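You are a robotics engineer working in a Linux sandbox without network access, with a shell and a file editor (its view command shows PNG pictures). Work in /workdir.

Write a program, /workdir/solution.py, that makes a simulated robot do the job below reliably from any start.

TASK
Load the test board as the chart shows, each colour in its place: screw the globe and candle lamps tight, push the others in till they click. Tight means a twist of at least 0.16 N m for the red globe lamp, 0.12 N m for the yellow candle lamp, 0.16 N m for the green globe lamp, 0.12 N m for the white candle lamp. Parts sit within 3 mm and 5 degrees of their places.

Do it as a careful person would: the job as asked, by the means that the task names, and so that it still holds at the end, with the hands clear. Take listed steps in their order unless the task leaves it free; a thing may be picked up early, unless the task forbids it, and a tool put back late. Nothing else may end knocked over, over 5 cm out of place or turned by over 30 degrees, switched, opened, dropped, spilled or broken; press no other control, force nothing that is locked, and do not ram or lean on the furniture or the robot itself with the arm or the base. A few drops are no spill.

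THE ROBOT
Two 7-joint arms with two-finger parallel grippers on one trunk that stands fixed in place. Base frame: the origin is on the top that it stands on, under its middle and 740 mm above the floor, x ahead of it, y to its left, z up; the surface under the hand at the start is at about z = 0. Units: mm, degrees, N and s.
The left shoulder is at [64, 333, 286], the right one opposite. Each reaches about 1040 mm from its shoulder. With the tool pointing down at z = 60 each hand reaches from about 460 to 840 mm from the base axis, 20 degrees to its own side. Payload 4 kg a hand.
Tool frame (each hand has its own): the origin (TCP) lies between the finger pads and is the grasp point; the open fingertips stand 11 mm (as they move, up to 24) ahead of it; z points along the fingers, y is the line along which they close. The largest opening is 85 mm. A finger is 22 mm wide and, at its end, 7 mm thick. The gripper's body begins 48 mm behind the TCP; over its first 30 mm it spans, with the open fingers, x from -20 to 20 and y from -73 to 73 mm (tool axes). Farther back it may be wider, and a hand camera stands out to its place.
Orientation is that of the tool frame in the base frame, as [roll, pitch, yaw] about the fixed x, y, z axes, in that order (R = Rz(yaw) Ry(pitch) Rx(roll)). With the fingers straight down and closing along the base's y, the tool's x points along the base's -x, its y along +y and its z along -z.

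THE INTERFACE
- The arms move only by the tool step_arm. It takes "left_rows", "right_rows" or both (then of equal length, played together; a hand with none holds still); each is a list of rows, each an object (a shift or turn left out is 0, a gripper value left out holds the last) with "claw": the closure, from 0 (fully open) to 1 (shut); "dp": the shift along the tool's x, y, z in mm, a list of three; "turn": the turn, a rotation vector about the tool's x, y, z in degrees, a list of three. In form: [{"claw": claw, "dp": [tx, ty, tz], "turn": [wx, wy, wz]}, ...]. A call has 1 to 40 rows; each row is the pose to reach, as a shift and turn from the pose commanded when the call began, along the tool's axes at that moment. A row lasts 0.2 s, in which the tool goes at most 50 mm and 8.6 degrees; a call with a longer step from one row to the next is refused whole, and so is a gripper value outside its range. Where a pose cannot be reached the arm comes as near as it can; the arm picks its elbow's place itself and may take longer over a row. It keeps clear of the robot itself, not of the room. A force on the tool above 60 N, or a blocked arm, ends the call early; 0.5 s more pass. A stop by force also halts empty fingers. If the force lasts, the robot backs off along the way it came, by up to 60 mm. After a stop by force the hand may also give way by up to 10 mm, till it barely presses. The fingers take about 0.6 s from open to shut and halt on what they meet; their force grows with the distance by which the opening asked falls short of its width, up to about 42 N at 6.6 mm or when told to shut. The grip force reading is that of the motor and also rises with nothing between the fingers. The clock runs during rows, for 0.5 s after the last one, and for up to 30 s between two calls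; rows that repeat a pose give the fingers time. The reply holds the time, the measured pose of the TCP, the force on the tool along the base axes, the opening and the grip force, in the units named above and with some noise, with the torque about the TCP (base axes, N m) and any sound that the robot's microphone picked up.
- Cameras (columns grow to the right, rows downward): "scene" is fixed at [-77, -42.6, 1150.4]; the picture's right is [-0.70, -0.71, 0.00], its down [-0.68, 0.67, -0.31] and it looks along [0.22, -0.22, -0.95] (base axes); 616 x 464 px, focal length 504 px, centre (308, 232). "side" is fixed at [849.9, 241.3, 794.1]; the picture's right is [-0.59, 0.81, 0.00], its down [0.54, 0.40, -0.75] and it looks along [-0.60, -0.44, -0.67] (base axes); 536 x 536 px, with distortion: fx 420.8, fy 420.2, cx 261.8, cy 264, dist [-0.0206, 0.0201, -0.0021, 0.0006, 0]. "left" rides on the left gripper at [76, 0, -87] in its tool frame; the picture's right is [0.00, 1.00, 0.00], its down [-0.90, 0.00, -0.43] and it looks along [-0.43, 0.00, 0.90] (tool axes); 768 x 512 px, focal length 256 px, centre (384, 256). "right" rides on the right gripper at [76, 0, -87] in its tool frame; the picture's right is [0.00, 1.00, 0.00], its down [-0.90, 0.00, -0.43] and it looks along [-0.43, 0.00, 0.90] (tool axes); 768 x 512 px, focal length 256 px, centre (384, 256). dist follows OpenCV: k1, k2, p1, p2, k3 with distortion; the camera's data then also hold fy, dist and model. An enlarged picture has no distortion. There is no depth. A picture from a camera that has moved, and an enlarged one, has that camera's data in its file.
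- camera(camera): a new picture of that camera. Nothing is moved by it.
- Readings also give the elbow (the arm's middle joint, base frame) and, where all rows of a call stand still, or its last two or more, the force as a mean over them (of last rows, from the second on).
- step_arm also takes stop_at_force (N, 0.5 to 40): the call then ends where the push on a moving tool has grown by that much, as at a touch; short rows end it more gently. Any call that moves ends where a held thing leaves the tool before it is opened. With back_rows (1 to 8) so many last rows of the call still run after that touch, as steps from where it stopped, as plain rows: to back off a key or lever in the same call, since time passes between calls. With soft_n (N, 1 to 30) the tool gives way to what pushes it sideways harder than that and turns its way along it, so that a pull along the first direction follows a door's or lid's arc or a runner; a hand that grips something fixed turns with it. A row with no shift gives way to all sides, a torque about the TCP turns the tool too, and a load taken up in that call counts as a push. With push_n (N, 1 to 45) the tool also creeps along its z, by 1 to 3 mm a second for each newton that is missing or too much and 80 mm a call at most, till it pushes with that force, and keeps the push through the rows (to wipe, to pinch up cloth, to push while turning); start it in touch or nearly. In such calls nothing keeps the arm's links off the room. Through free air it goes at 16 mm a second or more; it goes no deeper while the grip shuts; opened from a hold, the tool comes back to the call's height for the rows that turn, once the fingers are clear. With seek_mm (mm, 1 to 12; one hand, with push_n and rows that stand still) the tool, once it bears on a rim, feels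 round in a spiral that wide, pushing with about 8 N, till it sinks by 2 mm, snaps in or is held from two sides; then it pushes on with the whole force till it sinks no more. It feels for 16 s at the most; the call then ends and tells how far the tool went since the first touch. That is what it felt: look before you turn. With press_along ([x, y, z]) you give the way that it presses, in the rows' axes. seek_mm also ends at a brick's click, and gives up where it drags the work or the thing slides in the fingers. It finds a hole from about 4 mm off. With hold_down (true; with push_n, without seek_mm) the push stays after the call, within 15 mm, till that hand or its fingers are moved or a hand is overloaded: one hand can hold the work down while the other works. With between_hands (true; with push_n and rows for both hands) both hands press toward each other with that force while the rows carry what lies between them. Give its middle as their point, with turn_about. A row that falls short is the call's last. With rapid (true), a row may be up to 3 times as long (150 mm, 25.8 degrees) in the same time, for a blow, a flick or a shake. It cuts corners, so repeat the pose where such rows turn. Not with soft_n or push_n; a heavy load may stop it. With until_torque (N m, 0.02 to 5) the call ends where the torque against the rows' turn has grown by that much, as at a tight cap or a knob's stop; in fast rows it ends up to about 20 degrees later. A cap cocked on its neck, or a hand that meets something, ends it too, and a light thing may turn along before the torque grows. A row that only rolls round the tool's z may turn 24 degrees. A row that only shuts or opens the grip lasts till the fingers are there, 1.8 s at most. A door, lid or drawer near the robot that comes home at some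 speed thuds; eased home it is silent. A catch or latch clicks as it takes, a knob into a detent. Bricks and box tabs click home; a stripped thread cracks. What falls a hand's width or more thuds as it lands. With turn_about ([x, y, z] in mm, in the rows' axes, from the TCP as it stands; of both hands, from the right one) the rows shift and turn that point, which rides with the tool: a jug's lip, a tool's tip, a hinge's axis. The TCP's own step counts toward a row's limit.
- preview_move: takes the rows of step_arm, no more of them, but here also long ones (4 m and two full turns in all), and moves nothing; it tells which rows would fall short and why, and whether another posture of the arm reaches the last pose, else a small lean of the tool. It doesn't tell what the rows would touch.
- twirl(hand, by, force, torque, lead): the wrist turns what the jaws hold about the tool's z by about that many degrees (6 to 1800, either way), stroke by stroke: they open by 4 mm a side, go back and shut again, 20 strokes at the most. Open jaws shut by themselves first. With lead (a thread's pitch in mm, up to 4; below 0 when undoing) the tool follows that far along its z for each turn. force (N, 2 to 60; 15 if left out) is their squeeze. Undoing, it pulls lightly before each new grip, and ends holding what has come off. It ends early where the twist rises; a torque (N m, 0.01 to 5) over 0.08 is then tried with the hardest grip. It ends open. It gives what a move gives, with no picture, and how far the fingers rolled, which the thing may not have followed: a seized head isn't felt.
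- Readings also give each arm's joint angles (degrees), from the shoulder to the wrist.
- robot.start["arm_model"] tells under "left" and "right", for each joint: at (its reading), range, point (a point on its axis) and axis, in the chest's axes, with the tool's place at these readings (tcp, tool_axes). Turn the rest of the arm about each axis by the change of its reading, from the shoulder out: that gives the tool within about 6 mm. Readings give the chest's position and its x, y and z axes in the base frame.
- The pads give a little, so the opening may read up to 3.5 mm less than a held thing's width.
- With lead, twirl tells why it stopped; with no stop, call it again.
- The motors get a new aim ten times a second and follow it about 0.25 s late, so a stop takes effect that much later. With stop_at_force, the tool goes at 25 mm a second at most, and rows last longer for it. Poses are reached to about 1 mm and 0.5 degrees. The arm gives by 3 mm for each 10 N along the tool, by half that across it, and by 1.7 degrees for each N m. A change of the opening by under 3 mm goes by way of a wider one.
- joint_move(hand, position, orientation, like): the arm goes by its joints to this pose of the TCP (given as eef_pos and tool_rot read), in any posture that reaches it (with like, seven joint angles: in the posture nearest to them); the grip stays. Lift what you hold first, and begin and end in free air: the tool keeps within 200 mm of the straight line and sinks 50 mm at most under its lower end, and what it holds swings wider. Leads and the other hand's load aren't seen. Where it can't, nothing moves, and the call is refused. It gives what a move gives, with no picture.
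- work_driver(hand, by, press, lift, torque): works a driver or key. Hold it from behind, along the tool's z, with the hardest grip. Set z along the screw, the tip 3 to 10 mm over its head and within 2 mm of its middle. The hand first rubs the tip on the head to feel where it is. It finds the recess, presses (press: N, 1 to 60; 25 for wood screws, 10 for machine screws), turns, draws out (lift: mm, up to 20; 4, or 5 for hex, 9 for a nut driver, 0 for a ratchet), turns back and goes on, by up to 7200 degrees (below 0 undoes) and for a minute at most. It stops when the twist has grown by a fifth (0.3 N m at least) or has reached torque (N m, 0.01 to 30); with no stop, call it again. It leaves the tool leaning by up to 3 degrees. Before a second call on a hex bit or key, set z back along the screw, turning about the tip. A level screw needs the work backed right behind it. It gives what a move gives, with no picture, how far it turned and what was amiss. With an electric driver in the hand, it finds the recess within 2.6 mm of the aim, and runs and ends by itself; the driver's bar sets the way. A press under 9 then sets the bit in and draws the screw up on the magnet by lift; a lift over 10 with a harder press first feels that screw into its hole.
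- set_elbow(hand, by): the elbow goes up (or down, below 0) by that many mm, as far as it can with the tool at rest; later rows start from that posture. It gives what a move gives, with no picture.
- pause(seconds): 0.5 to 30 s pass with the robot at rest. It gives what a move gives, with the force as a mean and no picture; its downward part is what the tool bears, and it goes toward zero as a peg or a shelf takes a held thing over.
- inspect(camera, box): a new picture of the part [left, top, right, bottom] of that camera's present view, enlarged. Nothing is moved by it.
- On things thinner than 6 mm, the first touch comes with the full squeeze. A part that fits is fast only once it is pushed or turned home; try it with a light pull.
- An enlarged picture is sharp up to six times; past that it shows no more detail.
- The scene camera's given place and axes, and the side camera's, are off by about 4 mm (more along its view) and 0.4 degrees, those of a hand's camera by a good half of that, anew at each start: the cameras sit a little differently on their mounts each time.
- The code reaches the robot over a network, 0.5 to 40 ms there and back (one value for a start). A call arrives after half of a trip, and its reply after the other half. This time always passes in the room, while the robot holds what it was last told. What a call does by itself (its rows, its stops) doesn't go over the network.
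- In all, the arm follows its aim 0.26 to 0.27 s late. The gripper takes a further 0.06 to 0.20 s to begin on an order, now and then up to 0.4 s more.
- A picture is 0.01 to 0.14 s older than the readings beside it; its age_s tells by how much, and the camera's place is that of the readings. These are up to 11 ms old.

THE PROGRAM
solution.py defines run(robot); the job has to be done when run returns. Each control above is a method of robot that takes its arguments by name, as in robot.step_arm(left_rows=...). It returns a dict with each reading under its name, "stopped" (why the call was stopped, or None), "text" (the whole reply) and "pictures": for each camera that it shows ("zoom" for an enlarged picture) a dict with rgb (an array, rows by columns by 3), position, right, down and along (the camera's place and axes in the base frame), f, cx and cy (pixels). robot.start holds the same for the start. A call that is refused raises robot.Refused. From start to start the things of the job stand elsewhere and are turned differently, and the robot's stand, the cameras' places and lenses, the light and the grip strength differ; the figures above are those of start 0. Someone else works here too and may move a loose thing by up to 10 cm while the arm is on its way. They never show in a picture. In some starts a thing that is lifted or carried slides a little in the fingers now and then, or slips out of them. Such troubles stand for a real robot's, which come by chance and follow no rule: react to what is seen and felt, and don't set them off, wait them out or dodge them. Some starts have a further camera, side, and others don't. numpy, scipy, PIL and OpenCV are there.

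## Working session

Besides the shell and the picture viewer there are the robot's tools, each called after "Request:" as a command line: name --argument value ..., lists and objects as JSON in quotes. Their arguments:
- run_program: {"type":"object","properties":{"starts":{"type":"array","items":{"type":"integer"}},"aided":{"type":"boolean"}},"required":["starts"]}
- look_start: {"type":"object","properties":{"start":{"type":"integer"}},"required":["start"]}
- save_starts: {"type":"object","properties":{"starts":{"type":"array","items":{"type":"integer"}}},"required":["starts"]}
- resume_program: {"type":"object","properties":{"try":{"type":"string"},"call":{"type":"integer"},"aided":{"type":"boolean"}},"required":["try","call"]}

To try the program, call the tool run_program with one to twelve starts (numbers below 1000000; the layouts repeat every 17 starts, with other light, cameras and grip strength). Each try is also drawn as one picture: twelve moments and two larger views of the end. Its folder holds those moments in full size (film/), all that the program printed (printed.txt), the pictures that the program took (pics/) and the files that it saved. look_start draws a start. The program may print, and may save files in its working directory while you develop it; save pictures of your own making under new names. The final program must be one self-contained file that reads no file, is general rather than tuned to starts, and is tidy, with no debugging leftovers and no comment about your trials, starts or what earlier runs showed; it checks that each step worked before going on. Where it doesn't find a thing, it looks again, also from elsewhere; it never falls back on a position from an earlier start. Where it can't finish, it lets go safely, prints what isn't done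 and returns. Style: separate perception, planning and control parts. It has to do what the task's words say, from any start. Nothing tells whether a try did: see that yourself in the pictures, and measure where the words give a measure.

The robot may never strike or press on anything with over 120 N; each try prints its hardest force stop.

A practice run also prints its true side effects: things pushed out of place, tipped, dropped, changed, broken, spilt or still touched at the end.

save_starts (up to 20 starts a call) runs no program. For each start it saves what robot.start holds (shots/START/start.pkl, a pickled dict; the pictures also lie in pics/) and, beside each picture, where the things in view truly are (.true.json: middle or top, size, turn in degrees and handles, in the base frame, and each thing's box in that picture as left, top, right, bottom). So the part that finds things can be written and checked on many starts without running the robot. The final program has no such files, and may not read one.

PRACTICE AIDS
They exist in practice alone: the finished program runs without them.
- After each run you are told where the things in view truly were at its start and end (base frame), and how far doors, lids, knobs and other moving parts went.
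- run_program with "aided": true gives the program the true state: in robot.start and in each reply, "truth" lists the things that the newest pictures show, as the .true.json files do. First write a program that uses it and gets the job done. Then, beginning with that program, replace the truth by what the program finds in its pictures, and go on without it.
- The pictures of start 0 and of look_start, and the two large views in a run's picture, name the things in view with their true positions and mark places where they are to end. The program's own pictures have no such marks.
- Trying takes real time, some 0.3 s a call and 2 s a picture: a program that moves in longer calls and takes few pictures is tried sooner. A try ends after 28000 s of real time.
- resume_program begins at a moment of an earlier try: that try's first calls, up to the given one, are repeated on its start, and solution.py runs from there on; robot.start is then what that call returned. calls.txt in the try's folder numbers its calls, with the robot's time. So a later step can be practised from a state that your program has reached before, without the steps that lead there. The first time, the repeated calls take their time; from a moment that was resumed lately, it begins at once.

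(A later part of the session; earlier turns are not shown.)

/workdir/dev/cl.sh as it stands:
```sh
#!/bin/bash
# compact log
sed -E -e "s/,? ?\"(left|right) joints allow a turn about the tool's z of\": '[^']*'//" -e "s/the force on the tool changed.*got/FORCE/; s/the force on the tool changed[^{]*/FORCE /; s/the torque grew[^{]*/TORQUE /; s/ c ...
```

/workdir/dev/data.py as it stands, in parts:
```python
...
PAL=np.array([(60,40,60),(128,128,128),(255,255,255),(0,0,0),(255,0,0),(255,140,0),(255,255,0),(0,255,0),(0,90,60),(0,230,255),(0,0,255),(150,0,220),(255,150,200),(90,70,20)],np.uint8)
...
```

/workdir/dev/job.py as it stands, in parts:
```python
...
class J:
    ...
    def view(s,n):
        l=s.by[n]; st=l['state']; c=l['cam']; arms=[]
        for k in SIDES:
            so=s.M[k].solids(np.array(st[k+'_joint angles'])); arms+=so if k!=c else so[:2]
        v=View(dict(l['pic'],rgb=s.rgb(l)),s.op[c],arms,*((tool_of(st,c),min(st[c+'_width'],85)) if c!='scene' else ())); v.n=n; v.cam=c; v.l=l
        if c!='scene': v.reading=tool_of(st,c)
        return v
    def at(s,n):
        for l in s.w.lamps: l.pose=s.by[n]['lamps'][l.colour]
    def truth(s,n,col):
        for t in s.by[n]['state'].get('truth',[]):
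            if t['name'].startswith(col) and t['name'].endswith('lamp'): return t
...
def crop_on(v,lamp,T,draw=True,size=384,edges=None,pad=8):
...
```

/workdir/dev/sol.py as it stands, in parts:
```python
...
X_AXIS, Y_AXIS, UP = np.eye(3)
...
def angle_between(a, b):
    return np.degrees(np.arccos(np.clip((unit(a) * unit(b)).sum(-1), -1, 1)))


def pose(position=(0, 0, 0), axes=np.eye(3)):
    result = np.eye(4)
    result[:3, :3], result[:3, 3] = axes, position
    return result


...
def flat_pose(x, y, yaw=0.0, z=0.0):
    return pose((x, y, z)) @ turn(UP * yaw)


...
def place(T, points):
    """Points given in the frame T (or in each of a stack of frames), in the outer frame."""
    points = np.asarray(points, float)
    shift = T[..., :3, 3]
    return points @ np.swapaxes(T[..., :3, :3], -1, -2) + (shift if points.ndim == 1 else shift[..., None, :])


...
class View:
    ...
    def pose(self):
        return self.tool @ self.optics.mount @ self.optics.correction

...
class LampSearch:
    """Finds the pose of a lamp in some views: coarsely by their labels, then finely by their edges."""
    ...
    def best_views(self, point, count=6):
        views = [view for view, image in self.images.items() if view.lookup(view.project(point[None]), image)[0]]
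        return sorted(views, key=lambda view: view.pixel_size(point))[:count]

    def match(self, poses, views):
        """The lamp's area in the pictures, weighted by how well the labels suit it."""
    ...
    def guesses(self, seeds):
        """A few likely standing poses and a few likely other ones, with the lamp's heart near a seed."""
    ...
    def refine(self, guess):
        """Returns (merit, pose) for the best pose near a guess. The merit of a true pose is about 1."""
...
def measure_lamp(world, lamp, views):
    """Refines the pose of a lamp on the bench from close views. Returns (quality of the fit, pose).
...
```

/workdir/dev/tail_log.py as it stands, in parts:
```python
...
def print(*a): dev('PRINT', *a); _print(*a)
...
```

Request:
run_program --starts '[18,19,20,22,23,24,25,26,29,30,31,32]' --aided true

```text
start 18: the program ran to its end; ended at 951 s after 559 calls; force stops 0; side effects: none; picture: runs/013_start18/film.png
truly, at the start (base frame, mm): blue spot lamp middle [359.0, -641.0, 24.0], turned 173.0 degrees; orange spot lamp middle [378.0, -65.0, 24.0], turned -115.0 degrees; pink capsule lamp middle [294.0, -343.0, 27.0], turned -108.0 degrees; purple capsule lamp middle [120.0, 17.0, 29.0], turned 95.0 degrees; red globe lamp middle [415.0, -315.0, 44.0], turned 7.0 degrees; yellow candle lamp middle [532.0, 244.0, 47.0], turned 15.0 degrees; green globe lamp middle [85.0, 169.0, 44.0], turned -37.0 degrees; white candle lamp middle [140.0, -419.0, 47.0], turned 80.0 degrees; black tube lamp middle [420.0, 58.0, 51.0], turned -20.0 degrees; teal tube lamp middle [407.0, -203.0, 51.0], turned 47.0 degrees; loading chart middle [573.0, -138.0, 133.0], turned -94.0 degrees; lamp carrier middle [310.0, 165.0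, 13.0], turned -90.0 degrees; lamp carrier middle [329.0, -455.0, 13.0], turned -89.0 degrees; parts crate middle [620.0, -610.0, 45.0], turned -92.0 degrees
truly, at the end (base frame, mm): blue spot lamp middle [249.0, -120.0, 52.0], turned -90.0 degrees; orange spot lamp middle [249.0, -240.0, 52.0], turned -90.0 degrees; pink capsule lamp middle [249.0, -60.0, 57.0], turned 88.0 degrees; purple capsule lamp middle [249.0, -180.0, 57.0], turned 89.0 degrees; red globe lamp middle [325.0, -24.0, 72.0], turned 60.0 degrees; yellow candle lamp middle [325.0, -108.0, 75.0], turned -35.0 degrees; green globe lamp middle [325.0, -192.0, 72.0], turned 58.0 degrees; white candle lamp middle [325.0, -276.0, 75.0], turned 153.0 degrees; black tube lamp middle [249.0, 0.0, 79.0], turned -90.0 degrees; teal tube lamp middle [249.0, -300.0, 79.0], turned 90.0 degrees
Setback: the green globe lamp could not be measured.
All lamps are in their sockets.

start 19: the program ran to its end; ended at 1027 s after 563 calls; force stops 0; side effects: none; picture: runs/013_start19/film.png
truly, at the start (base frame, mm): blue spot lamp middle [479.0, -321.0, 24.0], turned 173.0 degrees; orange spot lamp middle [382.0, 23.0, 24.0], turned -93.0 degrees; pink capsule lamp middle [144.0, -188.0, 29.0], turned 77.0 degrees; purple capsule lamp middle [419.0, -68.0, 29.0], turned 49.0 degrees; red globe lamp middle [319.0, -446.0, 50.0], turned 96.0 degrees; yellow candle lamp middle [201.0, 166.0, 47.0], turned -168.0 degrees; green globe lamp middle [547.0, 221.0, 44.0], turned -16.0 degrees; white candle lamp middle [98.0, -417.0, 47.0], turned 15.0 degrees; black tube lamp middle [83.0, 99.0, 51.0], turned -27.0 degrees; teal tube lamp middle [130.0, -274.0, 51.0], turned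 -73.0 degrees; loading chart middle [559.0, -64.0, 133.0], turned -90.0 degrees; lamp carrier middle [314.0, -365.0, 13.0], turned -90.0 degrees; parts crate middle [620.0, -510.0, 45.0], turned -92.0 degrees; lamp carrier middle [310.0, 265.0, 13.0], turned -90.0 degrees
truly, at the end (base frame, mm): blue spot lamp middle [249.0, -20.0, 52.0], turned -88.0 degrees; orange spot lamp middle [249.0, -140.0, 52.0], turned 89.0 degrees; pink capsule lamp middle [249.0, 40.0, 57.0], turned 91.0 degrees; purple capsule lamp middle [249.0, -80.0, 57.0], turned 88.0 degrees; red globe lamp middle [325.0, 76.0, 72.0], turned 173.0 degrees; yellow candle lamp middle [325.0, -8.0, 75.0], turned 179.0 degrees; green globe lamp middle [325.0, -92.0, 72.0], turned -63.0 degrees; white candle lamp middle [325.0, -176.0, 75.0], turned 109.0 degrees; black tube lamp middle [249.0, 100.0, 79.0], turned -90.0 degrees; teal tube lamp middle [249.0, -200.0, 79.0], turned -91.0 degrees
Setback: the orange spot lamp could not be measured.
Setback: the arm fell short of a pose.
Setback: the orange spot lamp could not be measured.
Setback: the pink capsule lamp could not be measured.
All lamps are in their sockets.

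start 20: the program ran to its end; ended at 808 s after 472 calls; force stops 0; side effects: none; picture: runs/013_start20/film.png
truly, at the start (base frame, mm): blue spot lamp middle [379.0, -273.0, 24.0], turned 33.0 degrees; pink capsule lamp middle [47.0, -165.0, 29.0], turned -159.0 degrees; purple capsule lamp middle [195.0, 421.0, 29.0], turned -162.0 degrees; red globe lamp middle [157.0, -92.0, 44.0], turned -92.0 degrees; yellow candle lamp middle [171.0, 518.0, 47.0], turned -105.0 degrees; green globe lamp middle [271.0, 442.0, 22.0], turned 148.0 degrees; white candle lamp middle [143.0, -239.0, 47.0], turned -97.0 degrees; black tube lamp middle [426.0, 208.0, 51.0], turned 14.0 degrees; teal tube lamp middle [429.0, -115.0, 51.0], turned 117.0 degrees; lamp carrier middle [310.0, -115.0, 13.0], turned -90.0 degrees; parts crate middle [620.0, -260.0, 45.0], turned -92.0 degrees; loading chart middle [575.0, 120.0, 133.0], turned -94.0 degrees; lamp carrier middle [338.0, 541.0, 13.0], turned -101.0 degrees
truly, at the end (base frame, mm): blue spot lamp middle [249.0, 230.0, 52.0], turned 89.0 degrees; orange spot lamp middle [249.0, 110.0, 52.0], turned 90.0 degrees; pink capsule lamp middle [249.0, 290.0, 57.0], turned -90.0 degrees; purple capsule lamp middle [249.0, 170.0, 57.0], turned -94.0 degrees; red globe lamp middle [325.0, 326.0, 72.0], turned -20.0 degrees; yellow candle lamp middle [325.0, 242.0, 75.0], turned -94.0 degrees; green globe lamp middle [325.0, 158.0, 72.0], turned -101.0 degrees; white candle lamp middle [325.0, 74.0, 75.0], turned -47.0 degrees; black tube lamp middle [249.0, 350.0, 79.0], turned 90.0 degrees; teal tube lamp middle [249.0, 50.0, 79.0], turned 90.0 degrees
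All lamps are in their sockets.

start 22: the program ran to its end; ended at 760 s after 429 calls; force stops 0; side effects: none; picture: runs/013_start22/film.png
truly, at the start (base frame, mm): blue spot lamp middle [464.0, -218.0, 24.0], turned 136.0 degrees; orange spot lamp middle [234.0, 437.0, 30.0], turned 0.0 degrees; pink capsule lamp middle [212.0, -97.0, 35.0], turned 29.0 degrees; purple capsule lamp middle [386.0, 217.0, 29.0], turned -169.0 degrees; red globe lamp middle [381.0, -108.0, 44.0], turned -29.0 degrees; yellow candle lamp middle [189.0, 285.0, 47.0], turned -131.0 degrees; green globe lamp middle [423.0, 555.0, 44.0], turned -45.0 degrees; white candle lamp middle [188.0, 74.0, 47.0], turned 35.0 degrees; black tube lamp middle [428.0, 284.0, 8.0], turned -160.0 degrees; teal tube lamp middle [457.0, -131.0, 51.0], turned 81.0 degrees; loading chart middle [573.0, 199.0, 133.0], turned -73.0 degrees; lamp carrier middle [189.0, -129.0, 13.0], turned -73.0 degrees; parts crate middle [620.0, -260.0, 45.0], turned -92.0 degrees; lamp carrier middle [271.0, 522.0, 13.0], turned -71.0 degrees
truly, at the end (base frame, mm): blue spot lamp middle [249.0, 230.0, 52.0], turned -90.0 degrees; orange spot lamp middle [249.0, 110.0, 52.0], turned -90.0 degrees; pink capsule lamp middle [249.0, 290.0, 57.0], turned 90.0 degrees; purple capsule lamp middle [249.0, 170.0, 57.0], turned 89.0 degrees; red globe lamp middle [325.0, 326.0, 72.0], turned 26.0 degrees; yellow candle lamp middle [325.0, 242.0, 75.0], turned -7.0 degrees; green globe lamp middle [325.0, 158.0, 72.0], turned -114.0 degrees; white candle lamp middle [325.0, 74.0, 75.0], turned 55.0 degrees; black tube lamp middle [428.0, 284.0, 8.0], turned -160.0 degrees; teal tube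 lamp middle [249.0, 50.0, 79.0], turned 90.0 degrees
Setback: no way was found to move the black tube lamp.
Setback: no way was found to move the black tube lamp.
Setback: no way was found to move the black tube lamp.
Setback: no way was found to move the black tube lamp.
Setback: no way was found to move the black tube lamp.
Setback: no way was found to move the black tube lamp.
Setback: no way was found to move the black tube lamp.
Setback: no way was found to move the black tube lamp.
Setback: no way was found to move the black tube lamp.
Not done: black tube lamp.

start 23: the program ran to its end; ended at 746 s after 443 calls; force stops 0; side effects: none; picture: runs/013_start23/film.png
truly, at the start (base frame, mm): blue spot lamp middle [190.0, -592.0, 24.0], turned -109.0 degrees; orange spot lamp middle [498.0, 79.0, 24.0], turned -74.0 degrees; pink capsule lamp middle [480.0, -622.0, 29.0], turned 27.0 degrees; purple capsule lamp middle [179.0, -69.0, 29.0], turned 110.0 degrees; red globe lamp middle [388.0, -204.0, 44.0], turned 37.0 degrees; yellow candle lamp middle [399.0, 229.0, 47.0], turned 11.0 degrees; green globe lamp middle [138.0, 93.0, 44.0], turned -164.0 degrees; white candle lamp middle [297.0, -735.0, 47.0], turned -171.0 degrees; black tube lamp middle [84.0, 24.0, 51.0], turned 130.0 degrees; teal tube lamp middle [412.0, -274.0, 51.0], turned 12.0 degrees; lamp carrier middle [310.0, 65.0, 13.0], turned -90.0 degrees; loading chart middle [573.0, -244.0, 133.0], turned -86.0 degrees; lamp carrier middle [310.0, -565.0, 13.0], turned -90.0 degrees
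truly, at the end (base frame, mm): blue spot lamp middle [249.0, -220.0, 52.0], turned -90.0 degrees; orange spot lamp middle [249.0, -340.0, 52.0], turned -87.0 degrees; pink capsule lamp middle [249.0, -160.0, 57.0], turned 92.0 degrees; purple capsule lamp middle [249.0, -280.0, 57.0], turned 91.0 degrees; red globe lamp middle [325.0, -124.0, 72.0], turned 63.0 degrees; yellow candle lamp middle [325.0, -208.0, 75.0], turned 110.0 degrees; green globe lamp middle [325.0, -292.0, 72.0], turned 128.0 degrees; white candle lamp middle [325.0, -376.0, 75.0], turned -118.0 degrees; black tube lamp middle [249.0, -100.0, 79.0], turned -90.0 degrees; teal tube lamp middle [249.0, -400.0, 79.0], turned -90.0 degrees
Setback: no way was found to move the black tube lamp.
Setback: no way was found to move the black tube lamp.
Setback: no way was found to move the black tube lamp.
All lamps are in their sockets.

start 24: the program ran to its end; ended at 911 s after 554 calls; force stops 0; side effects: none; picture: runs/013_start24/film.png
truly, at the start (base frame, mm): blue spot lamp middle [169.0, -330.0, 24.0], turned 44.0 degrees; orange spot lamp middle [288.0, 451.0, 30.0], turned -158.0 degrees; pink capsule lamp middle [221.0, -223.0, 29.0], turned 41.0 degrees; purple capsule lamp middle [408.0, 165.0, 29.0], turned 20.0 degrees; red globe lamp middle [129.0, -216.0, 44.0], turned -45.0 degrees; yellow candle lamp middle [469.0, 436.0, 47.0], turned -135.0 degrees; green globe lamp middle [101.0, 167.0, 44.0], turned 76.0 degrees; white candle lamp middle [440.0, -318.0, 47.0], turned -109.0 degrees; black tube lamp middle [264.0, 294.0, 57.0], turned 146.0 degrees; teal tube lamp middle [365.0, -353.0, 57.0], turned 47.0 degrees; loading chart middle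 [544.0, -46.0, 133.0], turned -88.0 degrees; lamp carrier middle [310.0, -265.0, 13.0], turned -90.0 degrees; parts crate middle [620.0, -410.0, 45.0], turned -92.0 degrees; lamp carrier middle [310.0, 365.0, 13.0], turned -90.0 degrees
truly, at the end (base frame, mm): blue spot lamp middle [249.0, 80.0, 52.0], turned -90.0 degrees; orange spot lamp middle [249.0, -40.0, 52.0], turned 91.0 degrees; pink capsule lamp middle [249.0, 140.0, 57.0], turned 88.0 degrees; purple capsule lamp middle [249.0, 20.0, 57.0], turned -90.0 degrees; red globe lamp middle [325.0, 176.0, 72.0], turned 15.0 degrees; yellow candle lamp middle [325.0, 92.0, 75.0], turned 177.0 degrees; green globe lamp middle [325.0, 8.0, 72.0], turned 58.0 degrees; white candle lamp middle [325.0, -76.0, 75.0], turned -47.0 degrees; black tube lamp middle [249.0, 200.0, 79.0], turned 90.0 degrees; teal tube lamp middle [249.0, -100.0, 79.0], turned 90.0 degrees
Setback: no clear way was found.
Setback: no clear way was found.
Setback: no clear way was found.
Setback: no clear way was found.
Setback: no clear way was found.
All lamps are in their sockets.

start 25: the program ran to its end; ended at 798 s after 496 calls; force stops 0; side effects: none; picture: runs/013_start25/film.png
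truly, at the start (base frame, mm): blue spot lamp middle [156.0, -110.0, 24.0], turned -33.0 degrees; orange spot lamp middle [205.0, 535.0, 24.0], turned -2.0 degrees; pink capsule lamp middle [437.0, -235.0, 29.0], turned 158.0 degrees; purple capsule lamp middle [513.0, 641.0, 29.0], turned -92.0 degrees; red globe lamp middle [416.0, -20.0, 50.0], turned 100.0 degrees; yellow candle lamp middle [322.0, 484.0, 53.0], turned -63.0 degrees; green globe lamp middle [408.0, 388.0, 44.0], turned -169.0 degrees; white candle lamp middle [170.0, 45.0, 47.0], turned -123.0 degrees; black tube lamp middle [83.0, 611.0, 51.0], turned -44.0 degrees; teal tube lamp middle [215.0, -221.0, 51.0], turned 141.0 degrees; lamp carrier middle [350.0, -61.0, 13.0], turned -93.0 degrees; loading chart middle [573.0, 247.0, 133.0], turned -92.0 degrees; lamp carrier middle [338.0, 558.0, 13.0], turned -92.0 degrees; parts crate middle [620.0, -210.0, 45.0], turned -92.0 degrees
truly, at the end (base frame, mm): blue spot lamp middle [249.0, 280.0, 52.0], turned -90.0 degrees; orange spot lamp middle [249.0, 160.0, 52.0], turned -90.0 degrees; pink capsule lamp middle [249.0, 340.0, 57.0], turned -89.0 degrees; purple capsule lamp middle [249.0, 220.0, 57.0], turned -90.0 degrees; red globe lamp middle [325.0, 376.0, 72.0], turned 161.0 degrees; yellow candle lamp middle [325.0, 292.0, 75.0], turned 178.0 degrees; green globe lamp middle [325.0, 208.0, 72.0], turned -143.0 degrees; white candle lamp middle [325.0, 124.0, 75.0], turned -80.0 degrees; black tube lamp middle [249.0, 400.0, 79.0], turned -90.0 degrees; teal tube lamp middle [249.0, 100.0, 79.0], turned 90.0 degrees
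All lamps are in their sockets.

start 26: the program ran to its end; ended at 786 s after 468 calls; force stops 0; side effects: none; picture: runs/013_start26/film.png
truly, at the start (base frame, mm): blue spot lamp middle [216.0, -360.0, 24.0], turned 84.0 degrees; orange spot lamp middle [212.0, 65.0, 24.0], turned -67.0 degrees; pink capsule lamp middle [556.0, -326.0, 29.0], turned 42.0 degrees; purple capsule lamp middle [209.0, 315.0, 29.0], turned -5.0 degrees; red globe lamp middle [337.0, -347.0, 36.0], turned -155.0 degrees; yellow candle lamp middle [506.0, 222.0, 47.0], turned -9.0 degrees; green globe lamp middle [403.0, 90.0, 44.0], turned -109.0 degrees; white candle lamp middle [238.0, -618.0, 47.0], turned 104.0 degrees; black tube lamp middle [420.0, 289.0, 51.0], turned 86.0 degrees; teal tube lamp middle [131.0, -510.0, 51.0], turned -143.0 degrees; loading chart middle [552.0, -45.0, 133.0], turned -90.0 degrees; lamp carrier middle [310.0, -465.0, 13.0], turned -90.0 degrees; lamp carrier middle [310.0, 165.0, 13.0], turned -90.0 degrees
truly, at the end (base frame, mm): blue spot lamp middle [249.0, -120.0, 52.0], turned -90.0 degrees; orange spot lamp middle [249.0, -240.0, 52.0], turned -90.0 degrees; pink capsule lamp middle [249.0, -60.0, 57.0], turned 89.0 degrees; purple capsule lamp middle [249.0, -180.0, 57.0], turned 88.0 degrees; red globe lamp middle [325.0, -24.0, 72.0], turned 34.0 degrees; yellow candle lamp middle [325.0, -108.0, 75.0], turned -42.0 degrees; green globe lamp middle [325.0, -192.0, 72.0], turned -132.0 degrees; white candle lamp middle [325.0, -276.0, 75.0], turned 171.0 degrees; black tube lamp middle [249.0, 0.0, 79.0], turned 90.0 degrees; teal tube lamp middle [249.0, -300.0, 79.0], turned -90.0 degrees
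Setback: the hand met something on its way to the pink capsule lamp.
All lamps are in their sockets.

start 29: the program ran to its end; ended at 694 s after 376 calls; force stops 0; side effects: none; picture: runs/013_start29/film.png
truly, at the start (base frame, mm): blue spot lamp middle [393.0, 31.0, 24.0], turned 173.0 degrees; orange spot lamp middle [242.0, 557.0, 30.0], turned -40.0 degrees; pink capsule lamp middle [461.0, -88.0, 29.0], turned -12.0 degrees; purple capsule lamp middle [401.0, 434.0, 29.0], turned -55.0 degrees; red globe lamp middle [140.0, 175.0, 20.0], turned 102.0 degrees; yellow candle lamp middle [399.0, 350.0, 47.0], turned 16.0 degrees; green globe lamp middle [428.0, 505.0, 44.0], turned -148.0 degrees; white candle lamp middle [88.0, 42.0, 47.0], turned 82.0 degrees; black tube lamp middle [381.0, 280.0, 51.0], turned 61.0 degrees; teal tube lamp middle [154.0, 17.0, 51.0], turned 79.0 degrees; lamp carrier middle [268.0, 472.0, 13.0], turned -88.0 degrees; loading chart middle [556.0, 192.0, 133.0], turned -84.0 degrees; lamp carrier middle [310.0, -165.0, 13.0], turned -90.0 degrees
truly, at the end (base frame, mm): blue spot lamp middle [249.0, 180.0, 52.0], turned -90.0 degrees; orange spot lamp middle [249.0, 60.0, 52.0], turned -89.0 degrees; pink capsule lamp middle [249.0, 240.0, 57.0], turned 90.0 degrees; purple capsule lamp middle [249.0, 120.0, 57.0], turned -91.0 degrees; red globe lamp middle [325.0, 276.0, 72.0], turned 97.0 degrees; yellow candle lamp middle [325.0, 192.0, 75.0], turned -16.0 degrees; green globe lamp middle [325.0, 108.0, 72.0], turned 150.0 degrees; white candle lamp middle [325.0, 24.0, 75.0], turned 117.0 degrees; black tube lamp middle [249.0, 300.0, 79.0], turned 90.0 degrees; teal tube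 lamp middle [249.0, 0.0, 79.0], turned 90.0 degrees
All lamps are in their sockets.

start 30: the program ran to its end; ended at 970 s after 538 calls; force stops 0; side effects: none; picture: runs/013_start30/film.png
truly, at the start (base frame, mm): blue spot lamp middle [182.0, -546.0, 24.0], turned -113.0 degrees; orange spot lamp middle [513.0, 279.0, 24.0], turned 78.0 degrees; pink capsule lamp middle [206.0, -330.0, 29.0], turned -42.0 degrees; purple capsule lamp middle [362.0, 350.0, 35.0], turned 54.0 degrees; red globe lamp middle [403.0, 20.0, 44.0], turned -137.0 degrees; green globe lamp middle [172.0, 319.0, 44.0], turned -129.0 degrees; white candle lamp middle [291.0, -502.0, 47.0], turned 12.0 degrees; black tube lamp middle [434.0, 345.0, 51.0], turned -153.0 degrees; teal tube lamp middle [406.0, -349.0, 51.0], turned -144.0 degrees; loading chart middle [594.0, -95.0, 133.0], turned -102.0 degrees; lamp carrier middle [310.0, -365.0, 13.0], turned -90.0 degrees; lamp carrier middle [310.0, 265.0, 13.0], turned -90.0 degrees; parts crate middle [620.0, -510.0, 45.0], turned -92.0 degrees
truly, at the end (base frame, mm): blue spot lamp middle [249.0, -20.0, 52.0], turned 90.0 degrees; orange spot lamp middle [249.0, -140.0, 52.0], turned 93.0 degrees; pink capsule lamp middle [249.0, 40.0, 57.0], turned -89.0 degrees; purple capsule lamp middle [249.0, -80.0, 57.0], turned -91.0 degrees; red globe lamp middle [325.0, 76.0, 72.0], turned -110.0 degrees; yellow candle lamp middle [325.0, -8.0, 75.0], turned -107.0 degrees; green globe lamp middle [325.0, -92.0, 72.0], turned 60.0 degrees; white candle lamp middle [325.0, -176.0, 75.0], turned 76.0 degrees; black tube lamp middle [249.0, 100.0, 79.0], turned 90.0 degrees; teal tube lamp middle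 [249.0, -200.0, 79.0], turned -91.0 degrees
Setback: the red globe lamp could not be measured.
Setback: the arm fell short of a pose.
All lamps are in their sockets.

start 31: the program ran to its end; ended at 749 s after 401 calls; force stops 0; side effects: none; picture: runs/013_start31/film.png
truly, at the start (base frame, mm): blue spot lamp middle [278.0, -345.0, 24.0], turned -119.0 degrees; orange spot lamp middle [504.0, 399.0, 24.0], turned -164.0 degrees; pink capsule lamp middle [441.0, -45.0, 29.0], turned 44.0 degrees; purple capsule lamp middle [431.0, 346.0, 29.0], turned -39.0 degrees; red globe lamp middle [155.0, -257.0, 44.0], turned -45.0 degrees; yellow candle lamp middle [451.0, 596.0, 47.0], turned -91.0 degrees; green globe lamp middle [170.0, 383.0, 44.0], turned 134.0 degrees; white candle lamp middle [426.0, 76.0, 47.0], turned 133.0 degrees; black tube lamp middle [341.0, 624.0, 8.0], turned -175.0 degrees; teal tube lamp middle [279.0, -194.0, 57.0], turned -13.0 degrees; loading chart middle [584.0, 89.0, 133.0], turned -86.0 degrees; lamp carrier middle [310.0, 465.0, 13.0], turned -90.0 degrees; lamp carrier middle [280.0, -151.0, 13.0], turned -90.0 degrees
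truly, at the end (base frame, mm): blue spot lamp middle [249.0, 180.0, 52.0], turned 89.0 degrees; orange spot lamp middle [249.0, 60.0, 52.0], turned 89.0 degrees; pink capsule lamp middle [249.0, 240.0, 57.0], turned 89.0 degrees; purple capsule lamp middle [249.0, 120.0, 57.0], turned -88.0 degrees; red globe lamp middle [325.0, 276.0, 72.0], turned 25.0 degrees; yellow candle lamp middle [325.0, 192.0, 75.0], turned -143.0 degrees; green globe lamp middle [325.0, 108.0, 72.0], turned -1.0 degrees; white candle lamp middle [325.0, 24.0, 75.0], turned 115.0 degrees; black tube lamp middle [249.0, 300.0, 79.0], turned 90.0 degrees; teal tube lamp middle [249.0, 0.0, 79.0], turned 90.0 degrees
All lamps are in their sockets.

start 32: the program ran to its end; ended at 1048 s after 621 calls; force stops 0; side effects: none; picture: runs/013_start32/film.png
truly, at the start (base frame, mm): blue spot lamp middle [320.0, -178.0, 30.0], turned 134.0 degrees; orange spot lamp middle [148.0, 256.0, 24.0], turned 104.0 degrees; pink capsule lamp middle [136.0, -103.0, 29.0], turned -43.0 degrees; purple capsule lamp middle [204.0, 468.0, 29.0], turned 139.0 degrees; red globe lamp middle [254.0, -425.0, 44.0], turned -159.0 degrees; yellow candle lamp middle [438.0, 384.0, 47.0], turned -167.0 degrees; green globe lamp middle [422.0, 297.0, 20.0], turned -98.0 degrees; white candle lamp middle [424.0, -335.0, 47.0], turned 79.0 degrees; black tube lamp middle [313.0, 351.0, 57.0], turned 32.0 degrees; teal tube lamp middle [112.0, -165.0, 51.0], turned 126.0 degrees; loading chart middle [536.0, -34.0, 133.0], turned -80.0 degrees; parts crate middle [620.0, -410.0, 45.0], turned -92.0 degrees; lamp carrier middle [310.0, -265.0, 13.0], turned -90.0 degrees; lamp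 carrier middle [310.0, 365.0, 13.0], turned -90.0 degrees
truly, at the end (base frame, mm): blue spot lamp middle [249.0, 80.0, 52.0], turned -89.0 degrees; orange spot lamp middle [249.0, -40.0, 52.0], turned 90.0 degrees; pink capsule lamp middle [249.0, 140.0, 57.0], turned -89.0 degrees; purple capsule lamp middle [249.0, 20.0, 57.0], turned 90.0 degrees; red globe lamp middle [325.0, 176.0, 72.0], turned 23.0 degrees; yellow candle lamp middle [325.0, 92.0, 75.0], turned 60.0 degrees; green globe lamp middle [287.0, -127.0, 40.0], turned -24.0 degrees; white candle lamp middle [325.0, -76.0, 75.0], turned 49.0 degrees; black tube lamp middle [249.0, 200.0, 79.0], turned -90.0 degrees; teal tube lamp middle [249.0, -100.0, 79.0], turned 90.0 degrees
Setback: the green globe lamp could not be measured.
Setback: the green globe lamp could not be measured.
Setback: the green globe lamp did not get tight.
Setback: no way was found to move the green globe lamp.
Setback: no way was found to move the green globe lamp.
Setback: no way was found to move the green globe lamp.
Setback: no way was found to move the green globe lamp.
Setback: no way was found to move the green globe lamp.
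Setback: no way was found to move the green globe lamp.
Not done: green globe lamp.
```

```bash
cd /workdir; dev/cl.sh runs/013_start32/dev.txt | grep -n "green" | head -60 | sed -E "s/ERR\(0\)//" | cut -c1-190
```

```text
23:[43 90s] find green 0.82 tip [379.1 296.8 11.9] tilt 79.1 yaw -12.3  [ 0.3 -0.2 0.2] tilt 78 dyaw 85.7
32:[43 90s] >> examine:green
36:[50 129s] find green 0.28 tip [438.5 329.6 75.1] tilt 142.7 yaw 73.4  [ 7.7 7.4 20.1] tilt 78 dyaw -8.6
37:[50 129s] measure_lamp green 3 q 0.12 tip [439.9 329.4 75.1] tilt 142.3 yaw 73.4  [ 8.1 7.3 20.3] tilt 78 dyaw -8.6
38:[50 129s] PRINT Setback: the green globe lamp could not be measured.
40:[50 129s] >> find_again:green
44:[56 138s] find green 0.27 tip [378.8 322.7 60.2] tilt 120.6 yaw 150.1  [-9.4 8.8 17.8] tilt 78 dyaw 68.1
46:[58 144s] find green 0.28 tip [377.2 318.3 54.4] tilt 120.0 yaw 155.3  [-9.7 6.5 12.4] tilt 78 dyaw 73.3
48:[60 148s] find green 0.72 tip [379.6 296.6 10.7] tilt 78.1 yaw 1.2  [ 0.6 -0.4 -0.3] tilt 78 dyaw -80.8
49:[60 148s] >> examine:green
53:[67 160s] find green 0.31 tip [421. 338.5 74.7] tilt 140.0 yaw 103.7  [ 4.7 13.8 21. ] tilt 78 dyaw 21.7
54:[67 160s] measure_lamp green 3 q 0.11 tip [423.3 338.5 73.7] tilt 141.5 yaw 103.5  [ 3. 14.2 19.3] tilt 78 dyaw 21.5
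55:[67 160s] PRINT Setback: the green globe lamp could not be measured.
57:[67 160s] >> find_again:green
61:[73 169s] find green 0.67 tip [378.6 295.1 12.5] tilt 80.0 yaw -31.5  [-0.1 -1. 0.1] tilt 78 dyaw 66.5
62:[73 169s] >> examine:green
66:[80 182s] find green 0.34 tip [379.4 276.3 26.2] tilt 92.6 yaw -147.7  [-0.8 -7.1 4.2] tilt 78 dyaw -49.7
67:[80 182s] measure_lamp green 3 q 0.28 tip [379.7 282.2 21.6] tilt 88.5 yaw -11.5  [ 0.4 -4.5 2.8] tilt 78 dyaw 86.5
69:[80 182s] >> pick:green
71:[82 189s] measure_lamp green 4 q 0.28 tip [380. 282.2 21.9] tilt 88.6 yaw -12.4  [ 0.8 -4.6 3. ] tilt 78 dyaw 85.6
73:[85 193s] measure_lamp green 5 q 0.30 tip [380. 282.3 21.9] tilt 88.5 yaw -11.5  [ 0.8 -4.7 3. ] tilt 78 dyaw 86.5
76:[89 198s] measure_held green q 0.48 d [-0.9 0.1 -0.2] [-0. 0. -0.] tip [379.6 282.3 41.6] tilt 88.5 yaw -11.3  [ 0.4 -4.6 2.8] tilt 78 dyaw 86.7
79:[91 204s] measure_held green q 0.44 d [ 0.1 -0. 0.2] [-0. -0. -0.] tip [326.4 9.1 80.7] tilt 0.3 yaw 15.0  [-0.4 -4.8 -1.3] tilt 16 dyaw -56.0
82:[98 212s] measure_held green q 0.43 d [-0.1 0.1 0. ] [-0. -0. -0.] tip [325.5 8.6 69.4] tilt 0.1 yaw 15.0  [-1.5 -4.4 -0.6] tilt 17 dyaw -56.0
88:[105 230s] >> screw_home:green
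89:[105 230s] >> reach_round:green
94:[115 244s] PRINT Setback: the green globe lamp did not get tight.
96:[116 245s] >> find_again:green
100:[122 252s] find green 0.64 tip [ 282.8 -168.5 24. ] tilt 69.9 yaw 70.3  [-0.1 -0.4 -0.8] tilt 70 dyaw -85.7
325:[397 701s] >> examine:green
330:[404 709s] find green 0.40 tip [ 289. -172.1 36.3] tilt 81.5 yaw 51.8  [ 1.7 -1.6 2.8] tilt 70 dyaw 75.8
331:[404 709s] measure_lamp green 3 q 0.30 tip [ 289.5 -172. 36.1] tilt 81.2 yaw 52.7  [ 1.8 -1.5 2.8] tilt 70 dyaw 76.7
333:[404 709s] PRINT Setback: no way was found to move the green globe lamp.
335:[405 715s] >> examine:green
339:[412 722s] find green 0.38 tip [ 301.3 -171.2 39.9] tilt 84.8 yaw 51.9  [ 5.3 -1.3 3.9] tilt 70 dyaw 75.9
340:[412 722s] measure_lamp green 3 q 0.27 tip [ 301.3 -171.1 40. ] tilt 84.8 yaw 51.7  [ 5.2 -1.3 3.9] tilt 70 dyaw 75.7
342:[412 722s] PRINT Setback: no way was found to move the green globe lamp.
494:[589 976s] >> examine:green
498:[596 986s] find green 0.64 tip [ 282.7 -168.1 24.6] tilt 69.9 yaw 75.6  [-0.3 0.1 -0.2] tilt 70 dyaw -80.4
499:[596 986s] measure_lamp green 3 q 0.48 tip [ 282.7 -168.1 24.6] tilt 69.9 yaw 75.6  [-0.3 0.1 -0.3] tilt 70 dyaw -80.4
501:[596 986s] PRINT Setback: no way was found to move the green globe lamp.
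503:[596 986s] >> examine:green
507:[603 1002s] find green 0.67 tip [ 282.6 -168.5 24.5] tilt 70.3 yaw 129.2  [-0.4 -0.3 -0.7] tilt 70 dyaw -26.8
508:[603 1002s] measure_lamp green 3 q 0.55 tip [ 282.7 -168.5 24.5] tilt 70.2 yaw 129.2  [-0.4 -0.3 -0.6] tilt 70 dyaw -26.8
510:[603 1002s] PRINT Setback: no way was found to move the green globe lamp.
512:[603 1002s] >> examine:green
516:[610 1018s] find green 0.63 tip [ 284.4 -168.9 26.2] tilt 71.8 yaw 154.0  [ 0.1 -0.2 -0. ] tilt 70 dyaw -2.0
517:[610 1018s] measure_lamp green 3 q 0.54 tip [ 282.7 -168.3 24.6] tilt 70.2 yaw 151.1  [-0.4 -0.1 -0.5] tilt 70 dyaw -4.9
519:[610 1018s] PRINT Setback: no way was found to move the green globe lamp.
521:[610 1018s] >> examine:green
525:[617 1034s] find green 0.67 tip [ 283.6 -168.9 26. ] tilt 71.4 yaw 161.0  [ 0.1 -0.3 -0. ] tilt 70 dyaw 5.0
526:[617 1034s] measure_lamp green 3 q 0.54 tip [ 282.7 -168.4 24.7] tilt 70.3 yaw 159.4  [-0.2 -0.2 -0.5] tilt 70 dyaw 3.4
528:[617 1034s] PRINT Setback: no way was found to move the green globe lamp.
532:[621 1048s] PRINT Not done: green globe lamp.
```

```bash
cd /workdir && dev/cl.sh runs/013_start22/dev.txt | grep  "black\|plan_transfer None" | head -24 | sed -E "s/ERR\(0\)//" | cut -c1-190; echo;  dev/cl.sh runs/013_start23/dev.txt | grep  "black\|plan_transfer" | head -40 | sed -E "s/ERR\(0\)//" | cut -c1-190
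```

```text
[41 69s] find black 0.46 tip [406. 330.5 12.9] tilt 83.9 yaw -125.6  [-5.2 -0.8 10.3] tilt 93 dyaw 34.4
[229 443s] >> examine:black
[236 452s] find black 0.25 tip [408.5 328.5 24.4] tilt 97.9 yaw -179.9  [-3.1 -2.7 9.5] tilt 93 dyaw -19.9
[236 452s] measure_lamp black 3 q 0.29 tip [406.4 328.4 18.2] tilt 93.4 yaw -168.3  [-3.9 -2.8 7.2] tilt 93 dyaw -8.3
[236 452s] plan_transfer None
[236 452s] PRINT Setback: no way was found to move the black tube lamp.
[237 456s] >> examine:black
[244 465s] find black 0.53 tip [412. 329.2 14.7] tilt 92.3 yaw -160.7  [ 1.4 -2.2 4.7] tilt 93 dyaw -0.7
[244 465s] measure_lamp black 3 q 0.64 tip [411.8 330.1 11.4] tilt 92.6 yaw -159.7  [ 1.3 -1.2 1.2] tilt 93 dyaw 0.3
[244 465s] plan_transfer None
[244 465s] PRINT Setback: no way was found to move the black tube lamp.
[245 470s] >> examine:black
[252 477s] find black 0.98 tip [411.3 330.3 10.8] tilt 92.8 yaw -159.7  [ 0.8 -1. 0.3] tilt 93 dyaw 0.3
[252 477s] measure_lamp black 3 q 0.76 tip [411.2 330.6 10.6] tilt 92.8 yaw -159.7  [ 0.7 -0.8 0.2] tilt 93 dyaw 0.3
[252 477s] plan_transfer None
[252 477s] PRINT Setback: no way was found to move the black tube lamp.
[375 659s] >> examine:black
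[383 671s] find black 0.00 None
[383 671s] measure_lamp black 3 q 0.61 tip [410.8 330.6 10.9] tilt 92.8 yaw -159.8  [ 0.1 -0.8 0.4] tilt 93 dyaw 0.2
[383 671s] plan_transfer None
[383 671s] PRINT Setback: no way was found to move the black tube lamp.
[383 671s] >> examine:black
[391 683s] find black 0.64 tip [409.5 333.2 12. ] tilt 92.7 yaw 20.3  [-1. 1.9 1.6] tilt 93 dyaw 0.3
[391 683s] measure_lamp black 3 q 0.63 tip [411. 330.8 10.3] tilt 92.6 yaw 20.1  [ 0.3 -0.6 -0.1] tilt 93 dyaw 0.1

[38 58s] find black 0.69 tip [83.8 23.3 0.9] tilt 0.0 yaw -51.3  [-0.2 -0.7 0.4] tilt 0 dyaw -1.3
[41 89s] plan_transfer right socket lean 0 w 48.5 open 70.5 at [-0. 0. 70.7] cost 0.2
[106 197s] plan_transfer right socket lean 0 w 48.5 open 70.5 at [ 0. 0. 70.7] cost 0.2
[174 320s] plan_transfer right socket lean 0 w 34.5 open 56.5 at [ 0. 0. 60.3] cost 0.6
[228 417s] plan_transfer right socket lean 0 w 34.5 open 56.5 at [-0. -0. 60.3] cost 0.2
[277 502s] plan_transfer right socket lean 12 w 48.3 open 70.3 at [ 0.4 -1.4 50.5] cost 0.5
[310 547s] plan_transfer right socket lean 12 w 16.4 open 38.4 at [-1.6 1.6 51.3] cost 0.4
[330 576s] >> examine:black
[333 579s] measure_lamp black 1 q 0.71 tip [83.9 22.9 0.3] tilt 0.0 yaw -49.9  [-0.1 -1.1 -0.2] tilt 0 dyaw 0.1
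[333 579s] plan_transfer None
[333 579s] PRINT Setback: no way was found to move the black tube lamp.
[334 581s] >> examine:black
[337 582s] measure_lamp black 1 q 0.73 tip [83.6 23.1 -0. ] tilt 0.0 yaw -50.1  [-0.4 -0.9 -0.5] tilt 0 dyaw -0.1
[337 582s] plan_transfer None
[337 582s] PRINT Setback: no way was found to move the black tube lamp.
[337 582s] >> examine:black
[340 584s] measure_lamp black 1 q 0.72 tip [83.6 23.3 0.2] tilt 0.0 yaw -50.0  [-0.4 -0.7 -0.3] tilt 0 dyaw 0.0
[340 584s] plan_transfer None
[340 584s] PRINT Setback: no way was found to move the black tube lamp.
[343 588s] plan_transfer right socket lean 12 w 27 open 49 at [ 0. -2.1 87.8] cost 1.0
[367 626s] plan_transfer left socket lean 12 w 48.3 open 70.3 at [ 1.1 1.1 50.5] cost 1.0
[396 669s] plan_transfer left socket lean 0 w 16.4 open 38.4 at [ 0. -0. 51.6] cost 0.1
[414 697s] >> examine:black
[417 700s] measure_lamp black 1 q 0.79 tip [83.5 23.7 0.1] tilt 0.0 yaw -50.5  [-0.5 -0.3 -0.4] tilt 0 dyaw -0.5
[417 700s] plan_transfer left socket lean 54 w 27 open 49 at [-0. 8.1 65.9] cost 6.3
[417 700s] >> pick:black
[419 705s] measure_lamp black 2 q 0.67 tip [83.8 23.4 0.2] tilt 0.0 yaw -50.6  [-0.2 -0.6 -0.3] tilt 0 dyaw -0.6
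[422 711s] measure_lamp black 3 q 0.63 tip [83.8 23.4 0.2] tilt 0.0 yaw -50.5  [-0.2 -0.6 -0.3] tilt 0 dyaw -0.5
[427 716s] measure_held black q 0.53 d [ 0.1 -0.2 0.3] [ 0.1 -0.1 -0.3] tip [84.3 23.7 20.4] tilt 0.3 yaw -50.5  [-0.4 -0.4 -0.1] tilt 0 dyaw -0.5
[430 726s] measure_held black q 0.61 d [-0.2 0.1 0.2] [-0. -0.1 0.1] tip [248.1 -99.5 69. ] tilt 0.2 yaw 90.1  [ 0. 0.6 -0.5] tilt 0 dyaw 0.1
[437 736s] >> confirm:black
[439 738s] stands_there black True tip [ 248.9 -100.1 28. ] tilt 0.0 yaw 90.0  [-0.1 -0.1 -0.5] tilt 0 dyaw 0.0
```

```bash
cd /workdir && cat > dev/v1.py <<'E'
"v1.py RUN colour n... : crops with the believed pose and labels"
from job import *
j=J(sys.argv[1]); c=sys.argv[2]; L=j.L[c]; ims=[]
ns=[l['n'] for l in j.log if l['key']=='zoom' and int(sys.argv[3])<=l['n']<=int(sys.argv[4])]
for n in ns:
    v=j.view(n); j.at(n); T=L.pose if L.pose is not None else flat_pose(*j.truth(n,c)['centre'][:2])
    a=crop_on(v,L,T,len(sys.argv)>5,300,pad=25); rgb=v.rgb; v.labels; v.rgb=PAL[v.labels]; b=crop_on(v,L,T,True,300,pad=25); ims.append(np.vstack([a,b]))
    print(n,v.cam,v.eye,end='; ')
cv2.imwrite('/workdir/v/a.png',np.hstack(ims[:6])[:,:,::-1])
E
cd dev; python v1.py 013_start32 green 44 68
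```

```text
46 left [467.4  34.7 247.2]; 48 left [668.7 328.6 244.7]; 50 left [663.5 330.5 246.9]; 52 left [566.2 238.7 428.8]; 54 left [565.8 381.1 426.2]; 56 left [475.8 528.2 425.4]; 58 left [630.2 254.1 425.5]; 60 left [615.8  59.2 424. ]; 63 left [716.1 264.4 245.5]; 65 left [403.9  60.9 246.1]; 67 left [402.6  58.7 247.1]; 
```

View /workdir/v/a.png

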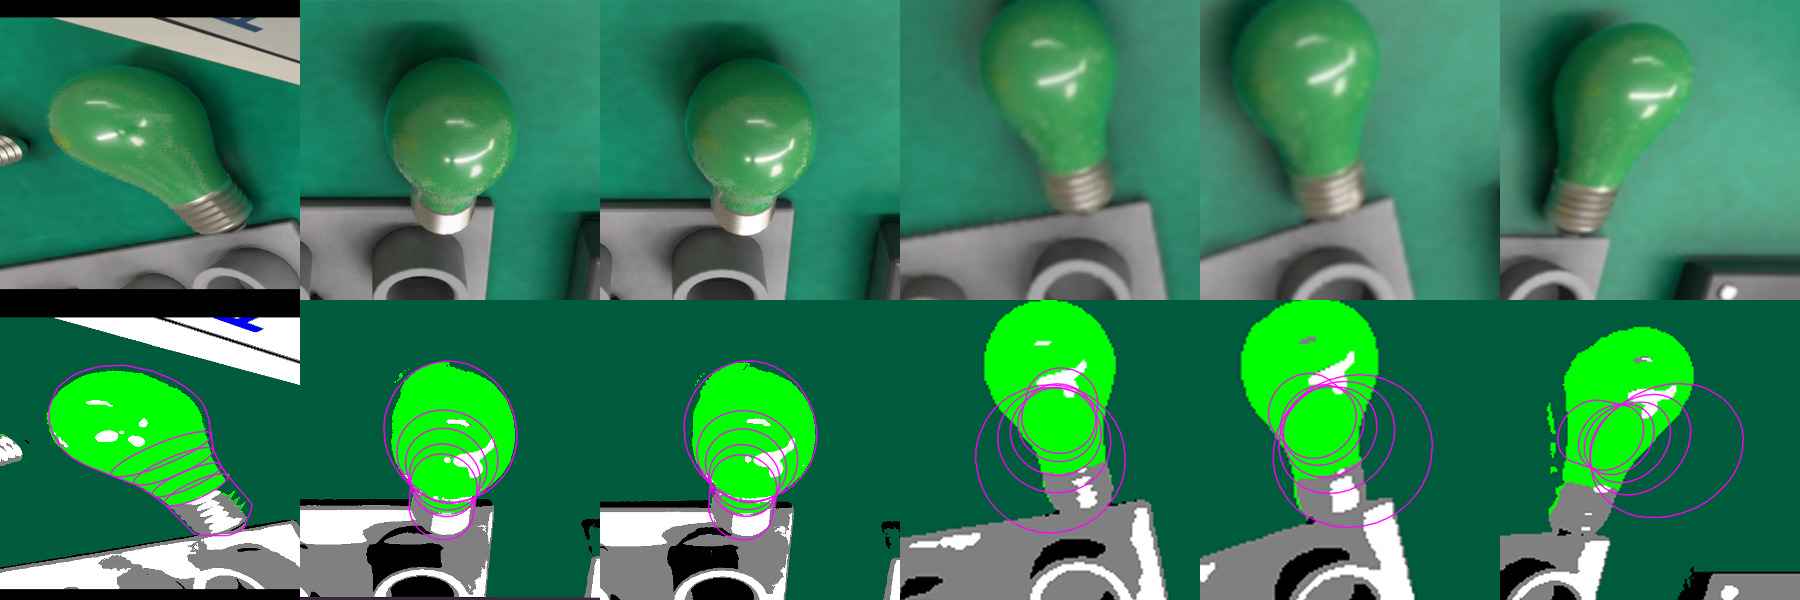

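```bash
cd /workdir/dev && cat > /tmp/d1.py <<'E'
import sys; sys.path.insert(0,'/workdir/dev')
from job import *
j=J('013_start32'); L=j.L['green']; j.at(50); V=[j.view(n) for n in (46,48,50)]
S=LampSearch(j.w,L,V); c=place(L.pose,L.kind.heart)
seeds=S.seeds(c,40.); print(seeds,c); print(len(S.best_views(c)), S.match(L.pose[None],V), [S.match(L.pose[None],[v]) for v in V])
for g in S.guesses(seeds): m,T=S.refine(g); print(round(m,2),g[:3,3],T[:3,3],angle_between(T[:3,2],UP))
print(measure_lamp(j.w,L,V))
cv2.imwrite('/workdir/v/a.png',np.vstack([np.hstack([v.rgb for v in V[:2]]),np.hstack([PAL[S.images[v]] for v in V[:2]])])[::2,::2,::-1])
E
python /tmp/d1.py
```

```text
[[401.4 296.8   9. ]
 [406.4 286.8  22. ]
 [406.4 311.8   9. ]
 [411.4 296.8  35. ]
 [416.4 291.8   9. ]
 [416.4 306.8  22. ]] [441.4 296.8  23.9]
3 [0.5] [array([0.4]), array([0.3]), array([0.3])]
0.08 [416.4 291.8   2. ] [425.6 285.1   6.2] 0.0
0.17 [368.9 270.7  59.8] [385.5 279.9  67.8] 135.2824925159193
0.21 [359.3 317.2  34.6] [372.7 316.4  49.1] 110.66040200411807
-0.14 [397.1 351.2  34.6] [404.5 348.6  45.5] 118.3155042023877
-0.1 [400.3 242.4  59.8] [378.8 270.   49.5] 121.98378609262276
0.28 [442.3 336.8  59.8] [438.5 329.6  75.1] 142.68464179804067
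(np.float64(0.34777198017351524), array([[  0.2,   0. ,   1. , 379.8],
       [ -0. ,   1. ,   0. , 296.6],
       [ -1. ,  -0. ,   0.2,  10.6],
       [  0. ,   0. ,   0. ,   1. ]]))
```

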